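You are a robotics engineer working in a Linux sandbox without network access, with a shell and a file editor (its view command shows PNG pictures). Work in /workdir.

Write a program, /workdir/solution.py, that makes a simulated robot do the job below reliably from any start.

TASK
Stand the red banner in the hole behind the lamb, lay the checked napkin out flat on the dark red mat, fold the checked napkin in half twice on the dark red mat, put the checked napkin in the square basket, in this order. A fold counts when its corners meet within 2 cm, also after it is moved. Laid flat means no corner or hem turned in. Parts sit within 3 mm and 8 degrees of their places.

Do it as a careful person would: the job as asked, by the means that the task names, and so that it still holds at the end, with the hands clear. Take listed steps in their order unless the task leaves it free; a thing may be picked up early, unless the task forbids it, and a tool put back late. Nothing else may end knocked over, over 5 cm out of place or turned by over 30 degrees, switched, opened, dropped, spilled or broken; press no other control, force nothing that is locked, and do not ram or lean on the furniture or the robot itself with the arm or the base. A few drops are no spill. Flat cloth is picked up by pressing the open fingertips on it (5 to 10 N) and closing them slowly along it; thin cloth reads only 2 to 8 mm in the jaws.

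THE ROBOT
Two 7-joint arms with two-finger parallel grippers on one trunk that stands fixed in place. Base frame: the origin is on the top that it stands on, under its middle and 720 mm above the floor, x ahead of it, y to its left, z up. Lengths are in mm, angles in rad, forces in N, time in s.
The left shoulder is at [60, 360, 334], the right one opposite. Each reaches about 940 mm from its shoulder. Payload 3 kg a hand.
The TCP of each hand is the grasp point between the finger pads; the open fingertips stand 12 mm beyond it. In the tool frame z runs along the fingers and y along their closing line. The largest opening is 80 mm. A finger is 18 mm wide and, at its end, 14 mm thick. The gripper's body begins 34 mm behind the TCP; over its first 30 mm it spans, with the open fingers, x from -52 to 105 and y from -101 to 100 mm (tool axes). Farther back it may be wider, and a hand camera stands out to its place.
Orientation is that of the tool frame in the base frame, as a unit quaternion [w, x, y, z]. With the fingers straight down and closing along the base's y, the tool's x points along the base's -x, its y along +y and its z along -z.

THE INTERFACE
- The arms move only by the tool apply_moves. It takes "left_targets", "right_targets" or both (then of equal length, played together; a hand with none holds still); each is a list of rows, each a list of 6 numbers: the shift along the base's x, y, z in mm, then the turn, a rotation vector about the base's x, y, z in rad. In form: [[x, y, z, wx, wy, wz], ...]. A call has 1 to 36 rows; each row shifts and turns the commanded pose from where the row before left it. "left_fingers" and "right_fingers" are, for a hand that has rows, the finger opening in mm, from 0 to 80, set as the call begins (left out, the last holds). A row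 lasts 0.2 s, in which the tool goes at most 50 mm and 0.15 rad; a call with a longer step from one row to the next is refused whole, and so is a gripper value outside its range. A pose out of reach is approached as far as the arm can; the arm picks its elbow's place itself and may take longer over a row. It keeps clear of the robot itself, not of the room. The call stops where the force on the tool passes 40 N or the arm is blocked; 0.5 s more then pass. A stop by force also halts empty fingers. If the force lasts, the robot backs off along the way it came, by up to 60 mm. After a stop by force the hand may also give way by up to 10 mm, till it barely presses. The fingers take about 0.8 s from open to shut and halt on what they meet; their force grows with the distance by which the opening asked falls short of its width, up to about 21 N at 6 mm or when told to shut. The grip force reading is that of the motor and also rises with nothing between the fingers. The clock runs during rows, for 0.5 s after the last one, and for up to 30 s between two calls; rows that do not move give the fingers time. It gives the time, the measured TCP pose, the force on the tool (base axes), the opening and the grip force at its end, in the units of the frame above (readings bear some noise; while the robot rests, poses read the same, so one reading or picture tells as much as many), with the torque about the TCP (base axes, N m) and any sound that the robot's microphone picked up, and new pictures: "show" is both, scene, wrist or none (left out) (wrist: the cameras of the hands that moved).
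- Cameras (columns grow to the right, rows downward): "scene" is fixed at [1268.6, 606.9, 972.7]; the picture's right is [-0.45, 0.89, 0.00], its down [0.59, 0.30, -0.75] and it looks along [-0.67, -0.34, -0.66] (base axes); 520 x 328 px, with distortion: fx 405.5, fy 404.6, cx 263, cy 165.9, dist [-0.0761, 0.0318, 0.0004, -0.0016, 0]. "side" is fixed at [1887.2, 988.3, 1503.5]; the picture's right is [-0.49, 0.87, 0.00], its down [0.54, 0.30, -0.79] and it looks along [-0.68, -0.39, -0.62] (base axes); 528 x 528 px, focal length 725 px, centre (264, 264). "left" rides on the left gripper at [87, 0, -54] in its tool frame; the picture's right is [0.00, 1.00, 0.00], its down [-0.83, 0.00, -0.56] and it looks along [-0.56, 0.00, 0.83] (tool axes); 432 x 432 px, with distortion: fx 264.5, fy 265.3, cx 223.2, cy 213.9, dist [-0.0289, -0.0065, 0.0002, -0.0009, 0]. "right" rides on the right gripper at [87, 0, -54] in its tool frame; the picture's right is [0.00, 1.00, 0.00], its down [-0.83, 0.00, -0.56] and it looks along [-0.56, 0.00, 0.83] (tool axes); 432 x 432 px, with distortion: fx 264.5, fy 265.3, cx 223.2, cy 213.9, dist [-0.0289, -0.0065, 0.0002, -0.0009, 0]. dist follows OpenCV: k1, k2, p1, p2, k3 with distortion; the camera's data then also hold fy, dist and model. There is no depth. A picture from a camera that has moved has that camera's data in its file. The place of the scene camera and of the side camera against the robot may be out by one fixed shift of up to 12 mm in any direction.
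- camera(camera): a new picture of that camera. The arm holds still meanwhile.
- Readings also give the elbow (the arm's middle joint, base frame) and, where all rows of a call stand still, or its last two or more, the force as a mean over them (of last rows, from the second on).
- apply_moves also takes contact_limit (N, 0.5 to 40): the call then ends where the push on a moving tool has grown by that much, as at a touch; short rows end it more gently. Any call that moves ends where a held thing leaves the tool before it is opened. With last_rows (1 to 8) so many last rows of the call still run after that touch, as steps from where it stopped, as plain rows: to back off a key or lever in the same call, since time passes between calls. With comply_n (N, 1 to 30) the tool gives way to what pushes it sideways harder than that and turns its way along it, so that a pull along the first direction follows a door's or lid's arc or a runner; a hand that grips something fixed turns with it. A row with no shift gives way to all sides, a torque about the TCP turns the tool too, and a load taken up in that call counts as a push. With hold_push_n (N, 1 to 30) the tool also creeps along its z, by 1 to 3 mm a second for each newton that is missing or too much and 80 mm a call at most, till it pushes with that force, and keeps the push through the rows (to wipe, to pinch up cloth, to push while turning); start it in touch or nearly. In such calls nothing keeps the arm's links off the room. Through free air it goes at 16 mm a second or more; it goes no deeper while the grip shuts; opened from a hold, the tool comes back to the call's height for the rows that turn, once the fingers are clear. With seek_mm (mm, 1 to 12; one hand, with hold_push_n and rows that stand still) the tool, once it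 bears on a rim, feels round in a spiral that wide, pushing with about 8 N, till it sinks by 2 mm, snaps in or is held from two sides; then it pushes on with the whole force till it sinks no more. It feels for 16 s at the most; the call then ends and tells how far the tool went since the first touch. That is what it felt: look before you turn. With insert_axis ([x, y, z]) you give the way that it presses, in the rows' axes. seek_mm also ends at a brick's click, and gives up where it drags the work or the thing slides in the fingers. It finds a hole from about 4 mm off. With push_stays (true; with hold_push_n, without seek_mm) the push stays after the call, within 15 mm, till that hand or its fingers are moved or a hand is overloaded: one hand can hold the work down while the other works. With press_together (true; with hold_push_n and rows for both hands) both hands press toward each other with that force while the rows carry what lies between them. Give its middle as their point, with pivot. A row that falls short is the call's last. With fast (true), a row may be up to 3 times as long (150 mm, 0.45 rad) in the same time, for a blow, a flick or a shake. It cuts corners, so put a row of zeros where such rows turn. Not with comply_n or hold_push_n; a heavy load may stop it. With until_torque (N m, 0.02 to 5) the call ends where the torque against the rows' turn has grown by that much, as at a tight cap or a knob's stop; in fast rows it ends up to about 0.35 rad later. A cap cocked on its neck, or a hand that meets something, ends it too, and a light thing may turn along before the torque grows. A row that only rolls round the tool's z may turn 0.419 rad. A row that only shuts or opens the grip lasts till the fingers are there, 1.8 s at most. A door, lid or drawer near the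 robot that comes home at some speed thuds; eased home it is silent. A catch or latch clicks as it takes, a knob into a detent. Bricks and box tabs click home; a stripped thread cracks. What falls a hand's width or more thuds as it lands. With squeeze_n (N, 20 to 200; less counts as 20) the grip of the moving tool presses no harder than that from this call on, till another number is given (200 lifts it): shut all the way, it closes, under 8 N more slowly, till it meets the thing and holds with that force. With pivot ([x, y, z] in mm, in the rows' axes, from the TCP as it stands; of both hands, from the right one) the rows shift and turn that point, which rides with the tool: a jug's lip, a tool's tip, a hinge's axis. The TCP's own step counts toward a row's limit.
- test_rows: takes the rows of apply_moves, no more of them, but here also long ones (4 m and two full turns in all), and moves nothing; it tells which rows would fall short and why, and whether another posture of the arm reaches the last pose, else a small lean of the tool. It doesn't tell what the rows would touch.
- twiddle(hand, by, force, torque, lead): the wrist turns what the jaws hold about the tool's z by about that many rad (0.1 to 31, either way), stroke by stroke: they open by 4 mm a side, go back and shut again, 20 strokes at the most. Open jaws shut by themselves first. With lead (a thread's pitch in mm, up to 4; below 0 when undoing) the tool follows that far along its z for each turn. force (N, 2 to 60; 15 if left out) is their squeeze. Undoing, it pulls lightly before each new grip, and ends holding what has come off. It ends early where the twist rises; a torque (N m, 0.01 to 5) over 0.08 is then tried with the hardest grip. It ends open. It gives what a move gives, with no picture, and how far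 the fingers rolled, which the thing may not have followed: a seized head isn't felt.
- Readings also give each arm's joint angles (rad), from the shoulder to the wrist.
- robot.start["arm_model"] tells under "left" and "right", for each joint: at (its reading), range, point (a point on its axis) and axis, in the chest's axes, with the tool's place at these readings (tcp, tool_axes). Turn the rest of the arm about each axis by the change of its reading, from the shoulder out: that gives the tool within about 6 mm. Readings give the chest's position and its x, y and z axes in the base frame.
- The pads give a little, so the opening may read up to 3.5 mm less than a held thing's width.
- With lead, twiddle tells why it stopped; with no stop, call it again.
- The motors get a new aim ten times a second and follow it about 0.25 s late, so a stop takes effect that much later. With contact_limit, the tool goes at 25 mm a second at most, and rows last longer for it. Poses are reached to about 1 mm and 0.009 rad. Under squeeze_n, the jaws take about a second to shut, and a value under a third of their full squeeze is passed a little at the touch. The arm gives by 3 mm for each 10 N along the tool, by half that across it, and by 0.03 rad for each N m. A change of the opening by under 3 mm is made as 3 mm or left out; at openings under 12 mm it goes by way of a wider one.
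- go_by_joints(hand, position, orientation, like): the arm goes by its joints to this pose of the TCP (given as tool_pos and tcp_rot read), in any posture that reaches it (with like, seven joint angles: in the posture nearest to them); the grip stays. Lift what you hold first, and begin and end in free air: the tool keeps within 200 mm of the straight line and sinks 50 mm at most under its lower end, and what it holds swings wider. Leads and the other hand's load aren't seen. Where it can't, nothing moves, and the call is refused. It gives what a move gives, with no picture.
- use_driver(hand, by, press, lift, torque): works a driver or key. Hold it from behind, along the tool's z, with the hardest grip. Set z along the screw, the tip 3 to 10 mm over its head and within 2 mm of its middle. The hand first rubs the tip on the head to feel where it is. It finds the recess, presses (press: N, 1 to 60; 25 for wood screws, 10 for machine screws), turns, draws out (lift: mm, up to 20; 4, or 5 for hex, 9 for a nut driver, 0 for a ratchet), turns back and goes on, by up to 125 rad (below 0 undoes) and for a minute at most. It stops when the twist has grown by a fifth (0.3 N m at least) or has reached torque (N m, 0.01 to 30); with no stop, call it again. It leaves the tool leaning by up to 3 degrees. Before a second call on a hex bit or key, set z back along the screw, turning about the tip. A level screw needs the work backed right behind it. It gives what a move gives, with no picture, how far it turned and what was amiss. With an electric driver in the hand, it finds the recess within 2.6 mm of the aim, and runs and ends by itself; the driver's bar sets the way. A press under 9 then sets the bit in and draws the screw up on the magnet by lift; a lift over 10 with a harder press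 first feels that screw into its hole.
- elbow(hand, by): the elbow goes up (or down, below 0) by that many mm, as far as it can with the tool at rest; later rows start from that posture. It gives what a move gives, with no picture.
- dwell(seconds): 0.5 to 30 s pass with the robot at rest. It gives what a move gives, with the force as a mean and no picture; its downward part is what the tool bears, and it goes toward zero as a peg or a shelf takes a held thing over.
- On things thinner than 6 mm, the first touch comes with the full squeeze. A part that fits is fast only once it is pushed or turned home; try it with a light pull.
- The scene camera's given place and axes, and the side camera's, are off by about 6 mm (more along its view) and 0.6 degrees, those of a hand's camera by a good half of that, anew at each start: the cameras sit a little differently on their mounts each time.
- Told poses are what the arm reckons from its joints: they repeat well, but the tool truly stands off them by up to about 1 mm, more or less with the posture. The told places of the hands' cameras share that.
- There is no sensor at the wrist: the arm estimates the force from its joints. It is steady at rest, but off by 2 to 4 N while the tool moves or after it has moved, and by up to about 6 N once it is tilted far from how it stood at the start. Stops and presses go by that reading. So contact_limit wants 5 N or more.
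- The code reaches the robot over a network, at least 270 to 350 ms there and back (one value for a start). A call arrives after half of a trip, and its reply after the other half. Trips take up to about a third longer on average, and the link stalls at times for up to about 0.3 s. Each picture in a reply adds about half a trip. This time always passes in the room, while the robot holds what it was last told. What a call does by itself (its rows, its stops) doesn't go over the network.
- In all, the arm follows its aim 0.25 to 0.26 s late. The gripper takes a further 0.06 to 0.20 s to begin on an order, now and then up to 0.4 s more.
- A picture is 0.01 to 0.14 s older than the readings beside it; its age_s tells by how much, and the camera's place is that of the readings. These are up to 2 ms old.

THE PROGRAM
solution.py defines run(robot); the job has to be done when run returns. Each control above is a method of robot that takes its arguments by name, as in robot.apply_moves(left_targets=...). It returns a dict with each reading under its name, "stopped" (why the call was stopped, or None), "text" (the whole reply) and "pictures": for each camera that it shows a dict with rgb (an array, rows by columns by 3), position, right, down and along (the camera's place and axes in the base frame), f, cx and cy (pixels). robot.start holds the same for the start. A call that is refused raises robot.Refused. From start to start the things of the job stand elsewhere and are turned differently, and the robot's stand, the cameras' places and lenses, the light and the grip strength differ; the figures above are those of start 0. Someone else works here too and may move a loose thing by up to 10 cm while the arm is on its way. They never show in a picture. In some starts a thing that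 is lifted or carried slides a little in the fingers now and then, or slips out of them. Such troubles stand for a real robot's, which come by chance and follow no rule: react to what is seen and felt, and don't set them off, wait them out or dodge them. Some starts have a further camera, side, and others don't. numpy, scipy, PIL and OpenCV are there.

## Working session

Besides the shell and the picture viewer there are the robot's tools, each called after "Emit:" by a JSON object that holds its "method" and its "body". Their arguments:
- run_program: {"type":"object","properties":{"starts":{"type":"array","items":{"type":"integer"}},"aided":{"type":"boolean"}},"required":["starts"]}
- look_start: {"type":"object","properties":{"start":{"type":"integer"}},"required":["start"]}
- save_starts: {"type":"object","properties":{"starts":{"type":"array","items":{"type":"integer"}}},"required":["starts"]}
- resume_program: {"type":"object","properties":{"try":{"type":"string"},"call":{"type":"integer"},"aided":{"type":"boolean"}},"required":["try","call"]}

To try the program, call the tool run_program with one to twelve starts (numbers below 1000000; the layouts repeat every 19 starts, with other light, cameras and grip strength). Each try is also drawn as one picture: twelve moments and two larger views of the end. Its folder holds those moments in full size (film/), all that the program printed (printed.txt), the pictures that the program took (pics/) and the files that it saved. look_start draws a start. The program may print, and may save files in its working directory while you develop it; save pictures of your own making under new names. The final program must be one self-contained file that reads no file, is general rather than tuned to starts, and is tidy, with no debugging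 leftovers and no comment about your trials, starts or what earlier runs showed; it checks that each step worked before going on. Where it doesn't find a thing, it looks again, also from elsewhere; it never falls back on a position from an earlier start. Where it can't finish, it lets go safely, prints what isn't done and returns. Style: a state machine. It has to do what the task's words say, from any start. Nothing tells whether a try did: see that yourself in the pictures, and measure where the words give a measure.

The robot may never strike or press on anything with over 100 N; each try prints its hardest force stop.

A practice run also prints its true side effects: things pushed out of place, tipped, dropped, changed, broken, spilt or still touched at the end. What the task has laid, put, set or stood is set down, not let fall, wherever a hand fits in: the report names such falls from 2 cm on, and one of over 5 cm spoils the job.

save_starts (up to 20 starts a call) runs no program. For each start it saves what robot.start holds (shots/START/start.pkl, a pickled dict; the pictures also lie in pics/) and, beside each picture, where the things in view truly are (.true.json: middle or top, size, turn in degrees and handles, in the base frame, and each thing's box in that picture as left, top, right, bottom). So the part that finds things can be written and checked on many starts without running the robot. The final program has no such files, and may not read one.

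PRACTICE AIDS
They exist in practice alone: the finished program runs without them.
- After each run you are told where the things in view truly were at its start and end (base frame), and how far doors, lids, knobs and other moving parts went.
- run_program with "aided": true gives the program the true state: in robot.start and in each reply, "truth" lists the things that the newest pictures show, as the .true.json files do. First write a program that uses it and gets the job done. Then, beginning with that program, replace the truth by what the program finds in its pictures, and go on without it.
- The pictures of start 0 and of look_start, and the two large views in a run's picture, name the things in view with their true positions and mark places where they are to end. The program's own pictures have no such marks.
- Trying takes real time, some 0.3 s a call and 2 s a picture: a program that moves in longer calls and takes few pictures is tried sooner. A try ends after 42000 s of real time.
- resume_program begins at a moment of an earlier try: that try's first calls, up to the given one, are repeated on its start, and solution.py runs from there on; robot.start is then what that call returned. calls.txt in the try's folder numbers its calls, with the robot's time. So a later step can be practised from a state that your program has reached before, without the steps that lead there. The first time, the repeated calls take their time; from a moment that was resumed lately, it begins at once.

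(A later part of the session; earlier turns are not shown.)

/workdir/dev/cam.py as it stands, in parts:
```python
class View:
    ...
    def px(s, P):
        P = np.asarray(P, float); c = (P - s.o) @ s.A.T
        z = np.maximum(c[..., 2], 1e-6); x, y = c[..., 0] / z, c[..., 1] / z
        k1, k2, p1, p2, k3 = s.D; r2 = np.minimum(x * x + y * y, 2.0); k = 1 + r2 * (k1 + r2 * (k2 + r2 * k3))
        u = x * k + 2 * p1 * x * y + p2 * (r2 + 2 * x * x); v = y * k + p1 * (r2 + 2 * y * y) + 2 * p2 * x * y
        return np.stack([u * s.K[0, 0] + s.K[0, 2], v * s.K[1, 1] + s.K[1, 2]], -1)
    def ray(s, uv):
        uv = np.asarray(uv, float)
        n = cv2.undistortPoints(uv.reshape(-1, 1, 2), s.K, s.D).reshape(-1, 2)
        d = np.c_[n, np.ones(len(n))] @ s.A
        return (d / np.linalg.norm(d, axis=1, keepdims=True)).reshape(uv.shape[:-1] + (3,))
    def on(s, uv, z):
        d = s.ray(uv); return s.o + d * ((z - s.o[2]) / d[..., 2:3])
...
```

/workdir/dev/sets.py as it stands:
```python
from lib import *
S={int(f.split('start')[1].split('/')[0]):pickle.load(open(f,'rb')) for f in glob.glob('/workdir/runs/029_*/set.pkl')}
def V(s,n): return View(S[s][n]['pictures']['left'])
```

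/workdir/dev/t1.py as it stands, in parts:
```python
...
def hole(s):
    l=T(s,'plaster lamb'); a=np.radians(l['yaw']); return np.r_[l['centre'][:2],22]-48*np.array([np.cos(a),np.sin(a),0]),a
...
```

View /workdir/tmp/m.png

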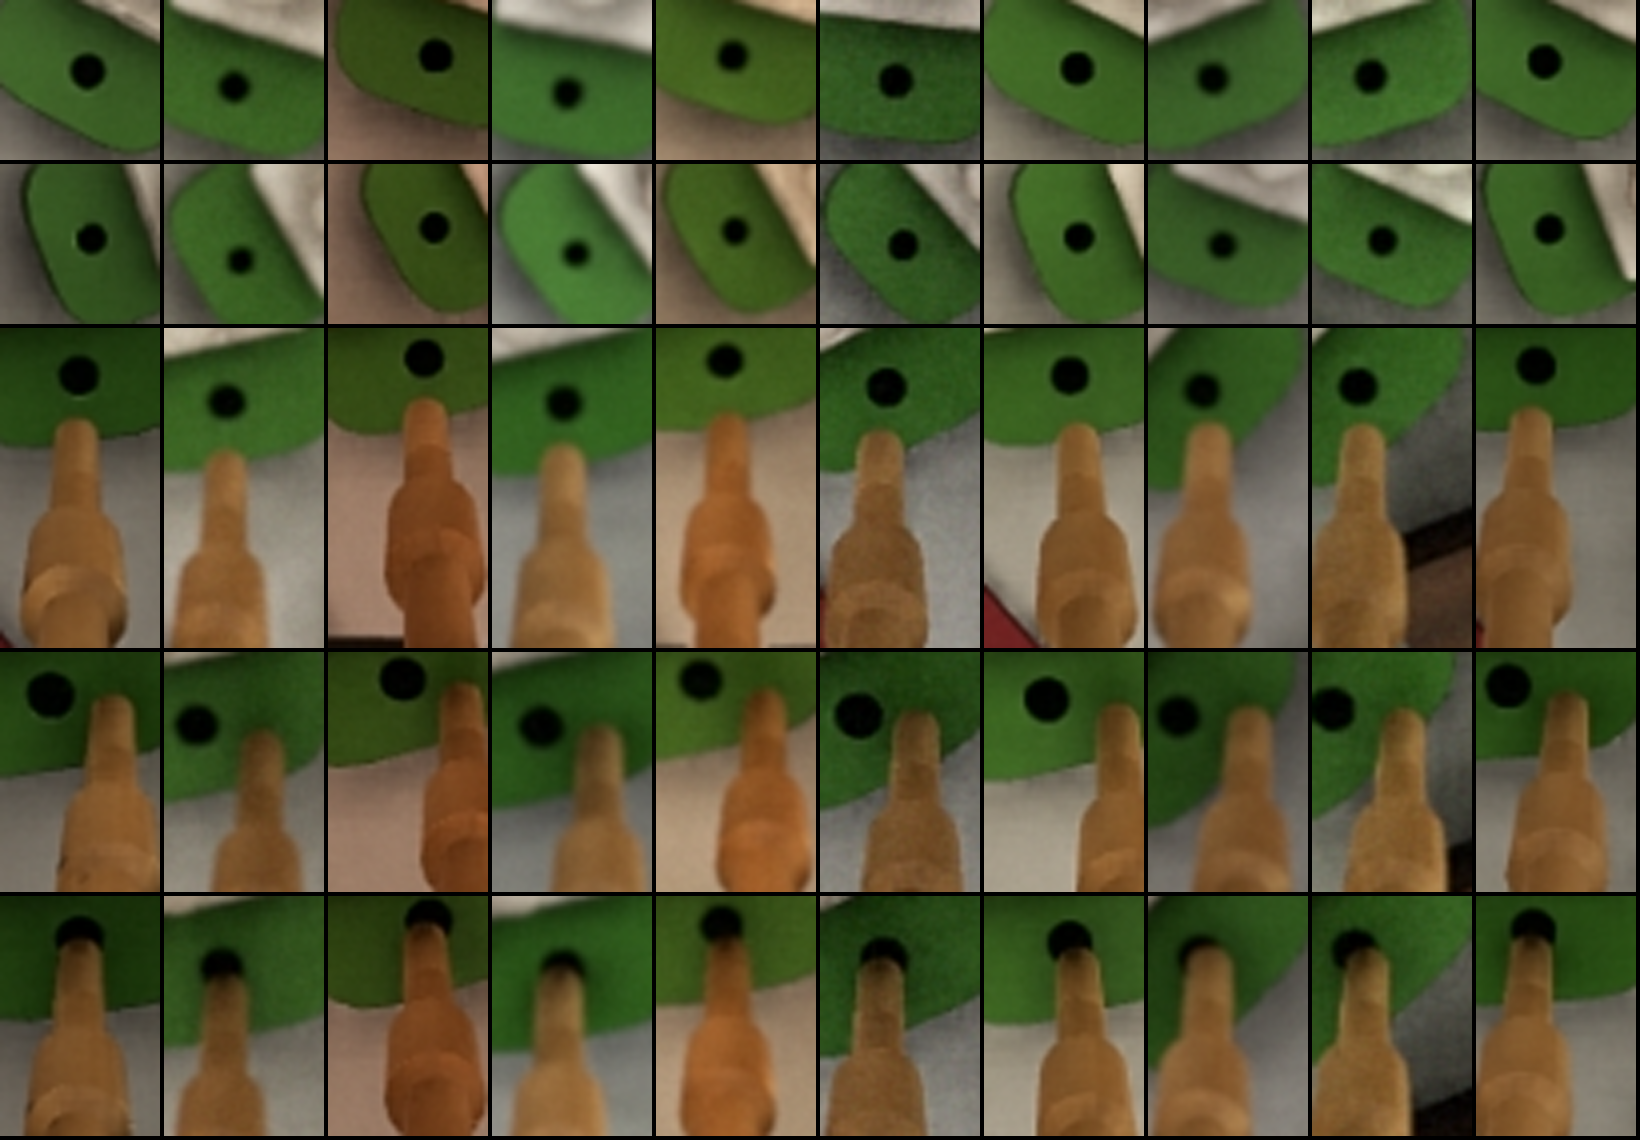

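View /workdir/tmp/m2.png

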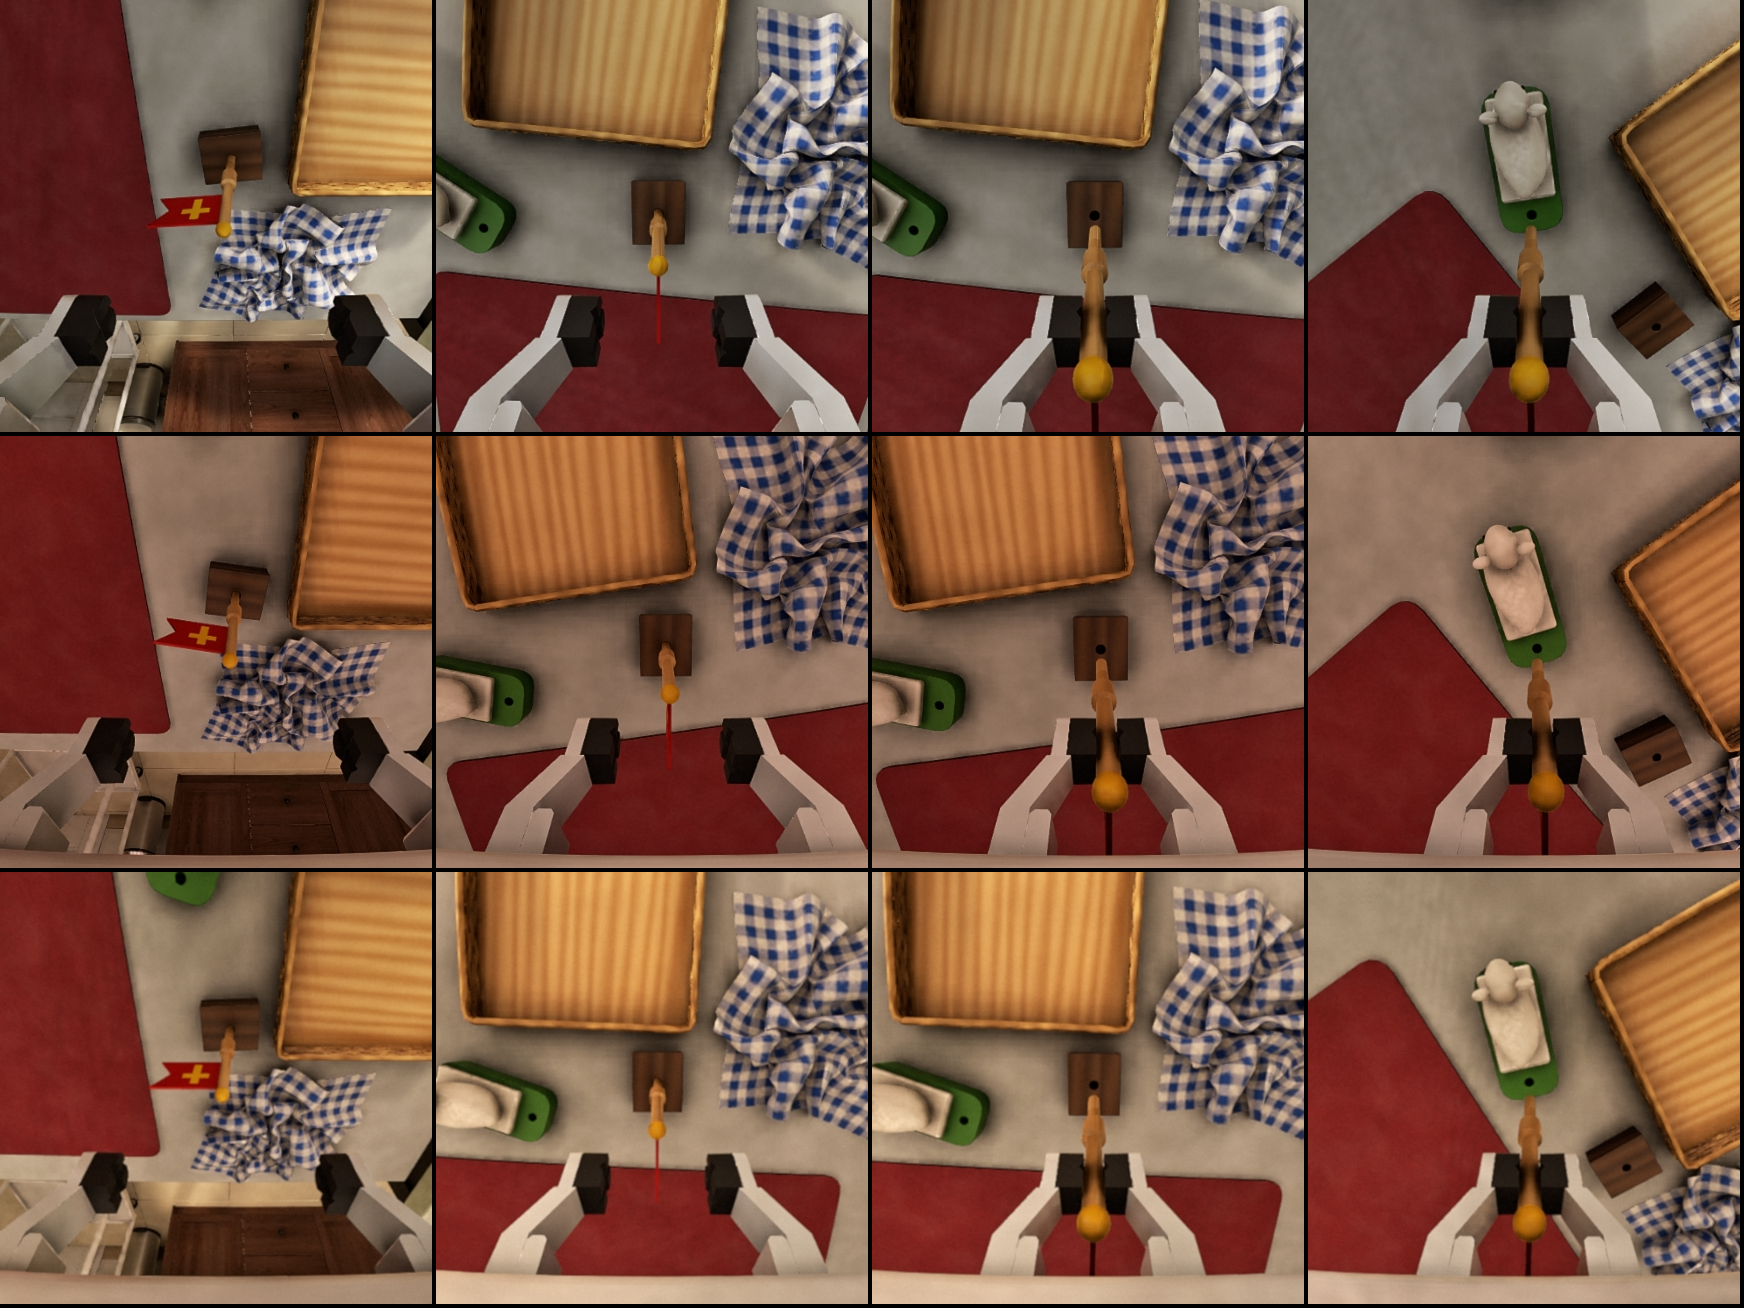

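```bash
cd /workdir/dev; cat > t3.py <<'E'
from t1 import *
from scipy import ndimage as ndi
from scipy.optimize import least_squares
def wb(s):
    a=V(s,'s1').rgb.astype(float).reshape(-1,3); a=a[(a.min(1)>70)&(a.max(1)<240)&(a.min(1)>.55*a.max(1))]
    return np.median(a,0)
def norm(v,w): return v.rgb.astype(np.float32)/w.astype(np.float32)
def pads(v,w):
    n=cv2.GaussianBlur(norm(v,w),(0,0),0.8); r,g=n[...,0],n[...,1]
    red=r-g; lvl=np.median(red[250:380,160:270])
    m=(red<0.5*lvl)&(g<0.45); m[:260]=0; m=ndi.binary_opening(m,np.ones((5,5)))
    lab,k=ndi.label(m); ar=ndi.sum(m,lab,range(1,k+1)); ids=np.argsort(-ar)[:2]+1
    c=sorted([ndi.center_of_mass(lab==i)[::-1] for i in ids]); return np.array(c),ar[ids-1]
def holepx(v,w,guess):
    n=norm(v,w); u,y=np.round(v.px(guess)).astype(int); g=n[y-16:y+17,u-16:u+17,1]
    j,i=np.unravel_index(np.argmin(cv2.GaussianBlur(g,(0,0),2.5)),g.shape); c=np.array([i+u-16.,j+y-16.])
    rad=4.6*v.K[0,0]/np.linalg.norm(guess-v.o); Y,X=np.mgrid[:432,:432]
    for _ in range(3):
        d=np.hypot(X-c[0],Y-c[1]); lv=np.median(n[...,1][(d>rad+1.5)&(d<rad+3)]); wt=np.clip((0.8-n[...,1]/lv)/0.6,0,1)*(d<rad+2.5); c=np.array([(wt*X).sum(),(wt*Y).sum()])/wt.sum()
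    return c
if __name__=='__main__':
  out=[]
  for s in sorted(S):
    w=wb(s); v=V(s,'pads'); c,ar=pads(v,w); h,a=hole(s)
    names=['h0','h1','h2','s1','i1','i2','b2','b1']; obs=[(V(s,n),holepx(V(s,n),w,h)) for n in names if (abs(V(s,n).px(h)-216)<195).all() and V(s,n).px(h)[1]<280]
    def res(x):
        r=[]
        for v_,uv in obs:
            import copy; q=copy.copy(v_); q.o=v_.o+x[:3]@v_.A; q.A=Rot.from_rotvec(x[3:6]).as_matrix()@v_.A; r+=list((q.px(h+x[6:])-uv)/0.3)
        return np.r_[r,x[:3]/3,x[3:6]/0.004,x[6:]/[.7,.7,.5]]
    x=least_squares(res,np.zeros(9)).x
    rep=S[s]['pads']; qw=rep['left_tcp_rot']; R=Rot.from_quat(qw[1:]+qw[:1]).as_matrix(); p=np.array(rep['left_tool_pos'])
    def padmid(v):
        d=v.ray(c)@R; o=(v.o-p)@R
        # same x,z ; y spacing 89
        M=np.array([d[1],-d[0]]).T; t=np.linalg.lstsq(M,[0,89,0],rcond=None)[0]; return o+(d[1]*t[0]+d[0]*t[1])/2
    m0=padmid(v); told=(v.o-p)@R; v.o=v.o+x[:3]@v.A; v.A=Rot.from_rotvec(x[3:6]).as_matrix()@v.A; m1=padmid(v)
    print(s,w,len(obs),'told',told,'dt',x[:3],'dr',np.degrees(x[3:6])*10,'dh',x[6:],'rms %.2f'%(np.std(res(x)[:-9])*.3),'pad raw',m0,'corr',m1); out.append(np.r_[m0,m1])
  print(np.mean(out,0),np.std(out,0))
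E
python3 t3.py
```

```text
0 [136. 126. 111.] 8 told [ 86.3  -0.6 -54.3] dt [14.8  7.3 15.3] dr [-17.1  29.9  -1. ] dh [-1.6  3.6 -0. ] rms 2.39 pad raw [ 5.8 -1.  -4. ] corr [-7.   8.2  6.7]
1 [148. 138. 123.] 8 told [ 85.9  -0.7 -54. ] dt [22.  -8.6 -2.9] dr [ 4.2 36.  -2.5] dh [-3.6  3.5 -0.5] rms 2.35 pad raw [-5.7 -3.3  0.9] corr [ 3.2 11.4  2.1]
3 [160. 127. 105.] 8 told [ 86.1  -0.6 -54.3] dt [ 9.6 11.8  8.1] dr [-18.3  27.5  -3.4] dh [-1.5  3.4 -1. ] rms 2.04 pad raw [4.1 3.7 3.3] corr [-8.5  7.7  6. ]
4 [160. 160. 154.] 8 told [ 86.5  -0.7 -54.1] dt [25.4 -7.6 -4.3] dr [12.3 44.4 -6.8] dh [ 2.2  3.1 -5.7] rms 3.95 pad raw [-0.8 -1.3 -3.4] corr [ 7.5 15.1 -5. ]
5 [178. 151. 121.] 8 told [ 86.4  -0.5 -54.4] dt [17.2  6.8  0.1] dr [-8.5 29.7 -0.9] dh [-2.6  2.8 -1. ] rms 2.25 pad raw [-0.8 -1.5  8.3] corr [-5.3  9.4  5.6]
7 [130. 126. 118.] 8 told [ 86.5  -0.7 -53.9] dt [ 12.9 -18.2  -2. ] dr [29.7 25.1 17.5] dh [-5.6  1.2  1.3] rms 3.56 pad raw [ 2.1 -2.2 -3. ] corr [16.   7.6  0.9]
11 [159. 146. 125.] 8 told [ 86.4  -0.8 -54.4] dt [11.1  6.7  2.1] dr [-15.6  27.5  -2.1] dh [-2.6  1.7 -0.5] rms 2.10 pad raw [-0.3  2.3  2.3] corr [-5.5  7.8  2.6]
14 [153. 145. 138.] 8 told [ 86.4  -0.6 -53.9] dt [18.1 -0.8 -6.3] dr [  2.8  28.6 -14.5] dh [ 0.9 -0.5 -6.5] rms 3.55 pad raw [-1.2 -3.4  1.7] corr [ 3.3  7.9 -3.8]
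16 [156. 154. 136.] 8 told [ 86.3  -1.  -54.5] dt [9.2 8.5 6.8] dr [-22.7   7.4  -7.2] dh [-2.5  0.1 -1. ] rms 1.13 pad raw [ 3.  -4.7 -2.6] corr [-5.5  2.5  1.5]
18 [152. 143. 130.] 8 told [ 86.5  -0.6 -54.2] dt [21.3  3.7  2.2] dr [-4.1 35.4 -0.4] dh [-2.4  2.7 -1. ] rms 2.36 pad raw [ 3.4 -4.1  3.1] corr [ 0.1 10.3  2.8]
[ 0.9 -1.6  0.7 -0.2  8.8  1.9] [3.2 2.6 3.7 7.4 3.1 3.7]
```

```bash
cd /workdir/dev; sed -i "s/,'b2','b1'\]; obs/,'b2']; obs/" t3.py; python3 t3.py
```

```text
0 [136. 126. 111.] 7 told [ 86.3  -0.6 -54.3] dt [13.8  8.4 12.6] dr [-19.2  28.4   1.8] dh [-1.8  2.9  0.7] rms 2.50 pad raw [ 5.8 -1.  -4. ] corr [-6.3  7.6  4.2]
1 [148. 138. 123.] 7 told [ 85.9  -0.7 -54. ] dt [20.7 -7.5 -6.9] dr [ 2.1 34.2  2.9] dh [-3.7  2.6  0.3] rms 2.45 pad raw [-5.7 -3.3  0.9] corr [ 4.7 10.9 -1.5]
3 [160. 127. 105.] 7 told [ 86.1  -0.6 -54.3] dt [ 7.9 13.4  2.7] dr [-21.3  25.2   0. ] dh [-2.   2.5  0.6] rms 2.01 pad raw [4.1 3.7 3.3] corr [-6.5  6.7  1.1]
4 [160. 160. 154.] 7 told [ 86.5  -0.7 -54.1] dt [ 15.4  -3.2 -25.9] dr [ 2.5 28.8 24.9] dh [ 1.2 -0.7 -1.8] rms 2.46 pad raw [-0.8 -1.3 -3.4] corr [ 16.4  11.  -23.7]
5 [178. 151. 121.] 7 told [ 86.4  -0.5 -54.4] dt [16.1  8.  -4.2] dr [-10.6  28.4   2.5] dh [-2.9  2.   0. ] rms 2.31 pad raw [-0.8 -1.5  8.3] corr [-3.7  8.9  1.8]
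7 [130. 126. 118.] 7 told [ 86.5  -0.7 -53.9] dt [ 10.8 -15.5  -2.3] dr [25.6 22.9 28.8] dh [-4.7 -0.2  0.4] rms 3.59 pad raw [ 2.1 -2.2 -3. ] corr [14.2  7.  -0.2]
11 [159. 146. 125.] 7 told [ 86.4  -0.8 -54.4] dt [ 9.6  7.6 -3. ] dr [-17.   25.5   2.2] dh [-2.9  0.7  0.4] rms 2.08 pad raw [-0.3  2.3  2.3] corr [-3.2  7.  -1.9]
14 [153. 145. 138.] 7 told [ 86.4  -0.6 -53.9] dt [ 10.4   1.  -33.5] dr [-1.8 15.7  5.3] dh [-1.1 -3.5 -1. ] rms 1.94 pad raw [-1.2 -3.4  1.7] corr [ 17.1   4.3 -26.4]
16 [156. 154. 136.] 7 told [ 86.3  -1.  -54.5] dt [9.7 7.5 2.5] dr [-20.8   8.2 -10.3] dh [-3.1  0.2  0. ] rms 1.12 pad raw [ 3.  -4.7 -2.6] corr [-2.4  2.6 -1.8]
18 [152. 143. 130.] 7 told [ 86.5  -0.6 -54.2] dt [20.3  4.6 -2.4] dr [-5.6 34.2  3.2] dh [-2.6  1.8 -0. ] rms 2.44 pad raw [ 3.4 -4.1  3.1] corr [ 2.   9.8 -1.3]
[ 0.9 -1.6  0.7  3.2  7.6 -5. ] [ 3.2  2.6  3.7  8.9  2.6 10.2]
```

```bash
cd /workdir/dev; cat > t4.py <<'E'
from t3 import *
for s in sorted(S)[:5]:
    w=wb(s);h,a=hole(s)
    print(s,*['%s %s'%(n,(V(s,n).on(holepx(V(s,n),w,h),22)-h)[:2]) for n in ['h0','h1','h2','s1','i1','i2','b2']])
E
python3 t4.py
```

```text
0 h0 [-2.8  1.4] h1 [-4.   2.7] h2 [-3.7  1. ] s1 [ 8.5 26.7] i1 [-3.7  1.3] i2 [-3.5  1.1] b2 [-9.1  1.1]
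1 h0 [ 1.6 -2.9] h1 [-6.6 -4.6] h2 [4.1 1.8] s1 [ 3.5 29.1] i1 [-0.  -5.1] i2 [-0.3 -5.1] b2 [-6.1 -4.6]
3 h0 [-7.   6.4] h1 [-0.1  6.8] h2 [-8.   1.9] s1 [10.5 28. ] i1 [-4.1  7.4] i2 [-4.   7.3] b2 [1.8 5.3]
4 h0 [ 2.6 -1.5] h1 [-3.1 -4.7] h2 [0.7 2.1] s1 [ 9.8 25.2] i1 [ 1.6 -2.9] i2 [ 1.9 -3.1] b2 [16.   6.6]
5 h0 [-7.1 -1.6] h1 [-6.6  3.7] h2 [-3.3 -3.7] s1 [ 3.7 26.3] i1 [-7.6  0.6] i2 [-7.3  1.4] b2 [-3.1  6.1]
```

```bash
cd /workdir/dev; python3 - <<'E'
s=open('t3.py').read()
s=s.replace("j,i=np.unravel_index(np.argmin(cv2.GaussianBlur(g,(0,0),2.5)),g.shape); c=np.array([i+u-16.,j+y-16.])",
"gr=(n[...,1]-n[...,0]>0.07)&(n[...,1]>1.5*n[...,2]); hm=ndi.binary_fill_holes(gr)&~gr; lab,k=ndi.label(hm); cs=[np.array(ndi.center_of_mass(lab==i)[::-1]) for i in range(1,k+1) if (lab==i).sum()>5]; c=min(cs+[np.array([0.,0])],key=lambda c:np.hypot(c[0]-u,c[1]-y))")
s=s.replace("x=least_squares(res,np.zeros(9)).x","x=least_squares(res,np.zeros(9),loss='soft_l1').x")
open('t3.py','w').write(s)
E
python3 t4.py; python3 t3.py
```

```text
0 h0 [-2.8  1.4] h1 [-4.   2.7] h2 [-3.7  1. ] s1 [-5.4 -2.6] i1 [-3.7  1.3] i2 [-3.5  1.1] b2 [-9.1  1.1]
1 h0 [ 1.6 -2.9] h1 [-6.6 -4.6] h2 [4.1 1.8] s1 [nan nan] i1 [-0.  -5.1] i2 [-0.3 -5.1] b2 [-6.1 -4.6]
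3 h0 [-7.   6.4] h1 [-0.1  6.8] h2 [-8.   1.9] s1 [-7.7  4.3] i1 [-4.1  7.4] i2 [-4.   7.3] b2 [1.8 5.3]
4 h0 [ 2.6 -1.5] h1 [-3.1 -4.7] h2 [0.7 2.1] s1 [nan nan] i1 [ 1.6 -2.9] i2 [ 1.9 -3.1] b2 [-6.5 -4.2]
5 h0 [-7.1 -1.6] h1 [-6.6  3.7] h2 [-3.3 -3.7] s1 [nan nan] i1 [-7.6  0.6] i2 [-7.3  1.4] b2 [-3.1  6.1]
0 [136. 126. 111.] 7 told [ 86.3  -0.6 -54.3] dt [0.7 0.3 7.5] dr [ 0.1 -1.3 -1.4] dh [-2.6  2.3  0.1] rms 0.16 pad raw [ 5.8 -1.  -4. ] corr [ 1.3 -0.2  2. ]/workdir/dev/t3.py:19: RuntimeWarning: invalid value encountered in divide
  d=np.hypot(X-c[0],Y-c[1]); lv=np.median(n[...,1][(d>rad+1.5)&(d<rad+3)]); wt=np.clip((0.8-n[...,1]/lv)/0.6,0,1)*(d<rad+2.5); c=np.array([(wt*X).sum(),(wt*Y).sum()])/wt.sum()
numpy/_core/fromnumeric.py:3860: RuntimeWarning: Mean of empty slice.
  return _methods._mean(a, axis=axis, dtype=dtype,
numpy/_core/_methods.py:144: RuntimeWarning: invalid value encountered in divide
  ret = ret.dtype.type(ret / rcount)
/workdir/dev/t3.py:19: RuntimeWarning: invalid value encountered in divide
  d=np.hypot(X-c[0],Y-c[1]); lv=np.median(n[...,1][(d>rad+1.5)&(d<rad+3)]); wt=np.clip((0.8-n[...,1]/lv)/0.6,0,1)*(d<rad+2.5); c=np.array([(wt*X).sum(),(wt*Y).sum()])/wt.sum()
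numpy/_core/fromnumeric.py:3860: RuntimeWarning: Mean of empty slice.
  return _methods._mean(a, axis=axis, dtype=dtype,
numpy/_core/_methods.py:144: RuntimeWarning: invalid value encountered in divide
  ret = ret.dtype.type(ret / rcount)
Traceback (most recent call last):
  File "/workdir/dev/t3.py", line 31, in <module>
    x=least_squares(res,np.zeros(9),loss='soft_l1').x
      ~~~~~~~~~~~~~^^^^^^^^^^^^^^^^^^^^^^^^^^^^^^^^
ValueError: Residuals are not finite in the initial point.
```

```bash
cd /workdir/dev; sed -i "s/'h2','s1','i1'/'h2','i1'/; s#x\[6:\]/\[.7,.7,.5\]#x[6:]/[3,3,.5]#" t3.py; sed -i "s/'dh',x\[6:\]/'dh',Rot.from_rotvec([0,0,-a]).apply(x[6:])/" t3.py; python3 t3.py 2>&1 | grep -v Warn
```

```text
0 [136. 126. 111.] 6 told [ 86.3  -0.6 -54.3] dt [1.1 0.2 7.5] dr [ 0.1 -0.4 -1.4] dh [ 3.5 -0.9  0. ] rms 0.13 pad raw [ 5.8 -1.  -4. ] corr [1.4 0.  2.1]
1 [148. 138. 123.] 6 told [ 85.9  -0.7 -54. ] dt [ 3.9 -5.6 -2.6] dr [ 0.4 -0.6 -0.1] dh [ 3.5 -0.3  0.2] rms 0.23 pad raw [-5.7 -3.3  0.9] corr [0.4 0.8 1.8]
3 [160. 127. 105.] 6 told [ 86.1  -0.6 -54.3] dt [-3.3  3.3 -0.2] dr [ 1.3  0.5 -1.4] dh [ 3.5 -1.2  0.1] rms 0.19 pad raw [4.1 3.7 3.3] corr [1.3 0.2 1.1]
4 [160. 160. 154.] 6 told [ 86.5  -0.7 -54.1] dt [ 0.5 -4.9  3.4] dr [ 0.6 -1.5 -0.1] dh [ 2.3  0.4 -0.1] rms 0.23 pad raw [-0.8 -1.3 -3.4] corr [ 1.3 -0.6  2. ]
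5 [178. 151. 121.] 6 told [ 86.4  -0.5 -54.4] dt [ 1.2  2.4 -5.7] dr [ 2.7 -2.7  2.1] dh [ 3.5  0.2 -0.1] rms 0.17 pad raw [-0.8 -1.5  8.3] corr [0.1 0.4 1.8]
7 [130. 126. 118.] 6 told [ 86.5  -0.7 -53.9] dt [ 2.  -2.3  4.1] dr [-0.9 -1.4 -3.7] dh [ 3.1 -0.5  0.1] rms 0.12 pad raw [ 2.1 -2.2 -3. ] corr [ 1.8 -0.3  1.8]
11 [159. 146. 125.] 6 told [ 86.4  -0.8 -54.4] dt [-2.6 -0.6 -0.3] dr [ 1.5 -1.2 -1.6] dh [3.2 0.9 0. ] rms 0.14 pad raw [-0.3  2.3  2.3] corr [ 0.1 -0.2  2.1]
14 [153. 145. 138.] 6 told [ 86.4  -0.6 -53.9] dt [ 3.  -2.4 -1.6] dr [ 0.3 -1.  -0.2] dh [ 3.2 -0.1  0.1] rms 0.17 pad raw [-1.2 -3.4  1.7] corr [ 1.6 -0.2  1.7]
16 [156. 154. 136.] 6 told [ 86.3  -1.  -54.5] dt [ 4.8 -1.5  2.3] dr [-1.5 -1.6  1.4] dh [ 3.8 -0.8 -0.1] rms 0.14 pad raw [ 3.  -4.7 -2.6] corr [3.1 0.5 0.4]
18 [152. 143. 130.] 6 told [ 86.5  -0.6 -54.2] dt [4.  1.9 0.7] dr [ 2.1 -0.5  0.4] dh [ 2.6  0.4 -0.1] rms 0.15 pad raw [ 3.4 -4.1  3.1] corr [1.2 0.  2.2]
[ 0.9 -1.6  0.7  1.2  0.1  1.7] [3.2 2.6 3.7 0.8 0.4 0.5]
```

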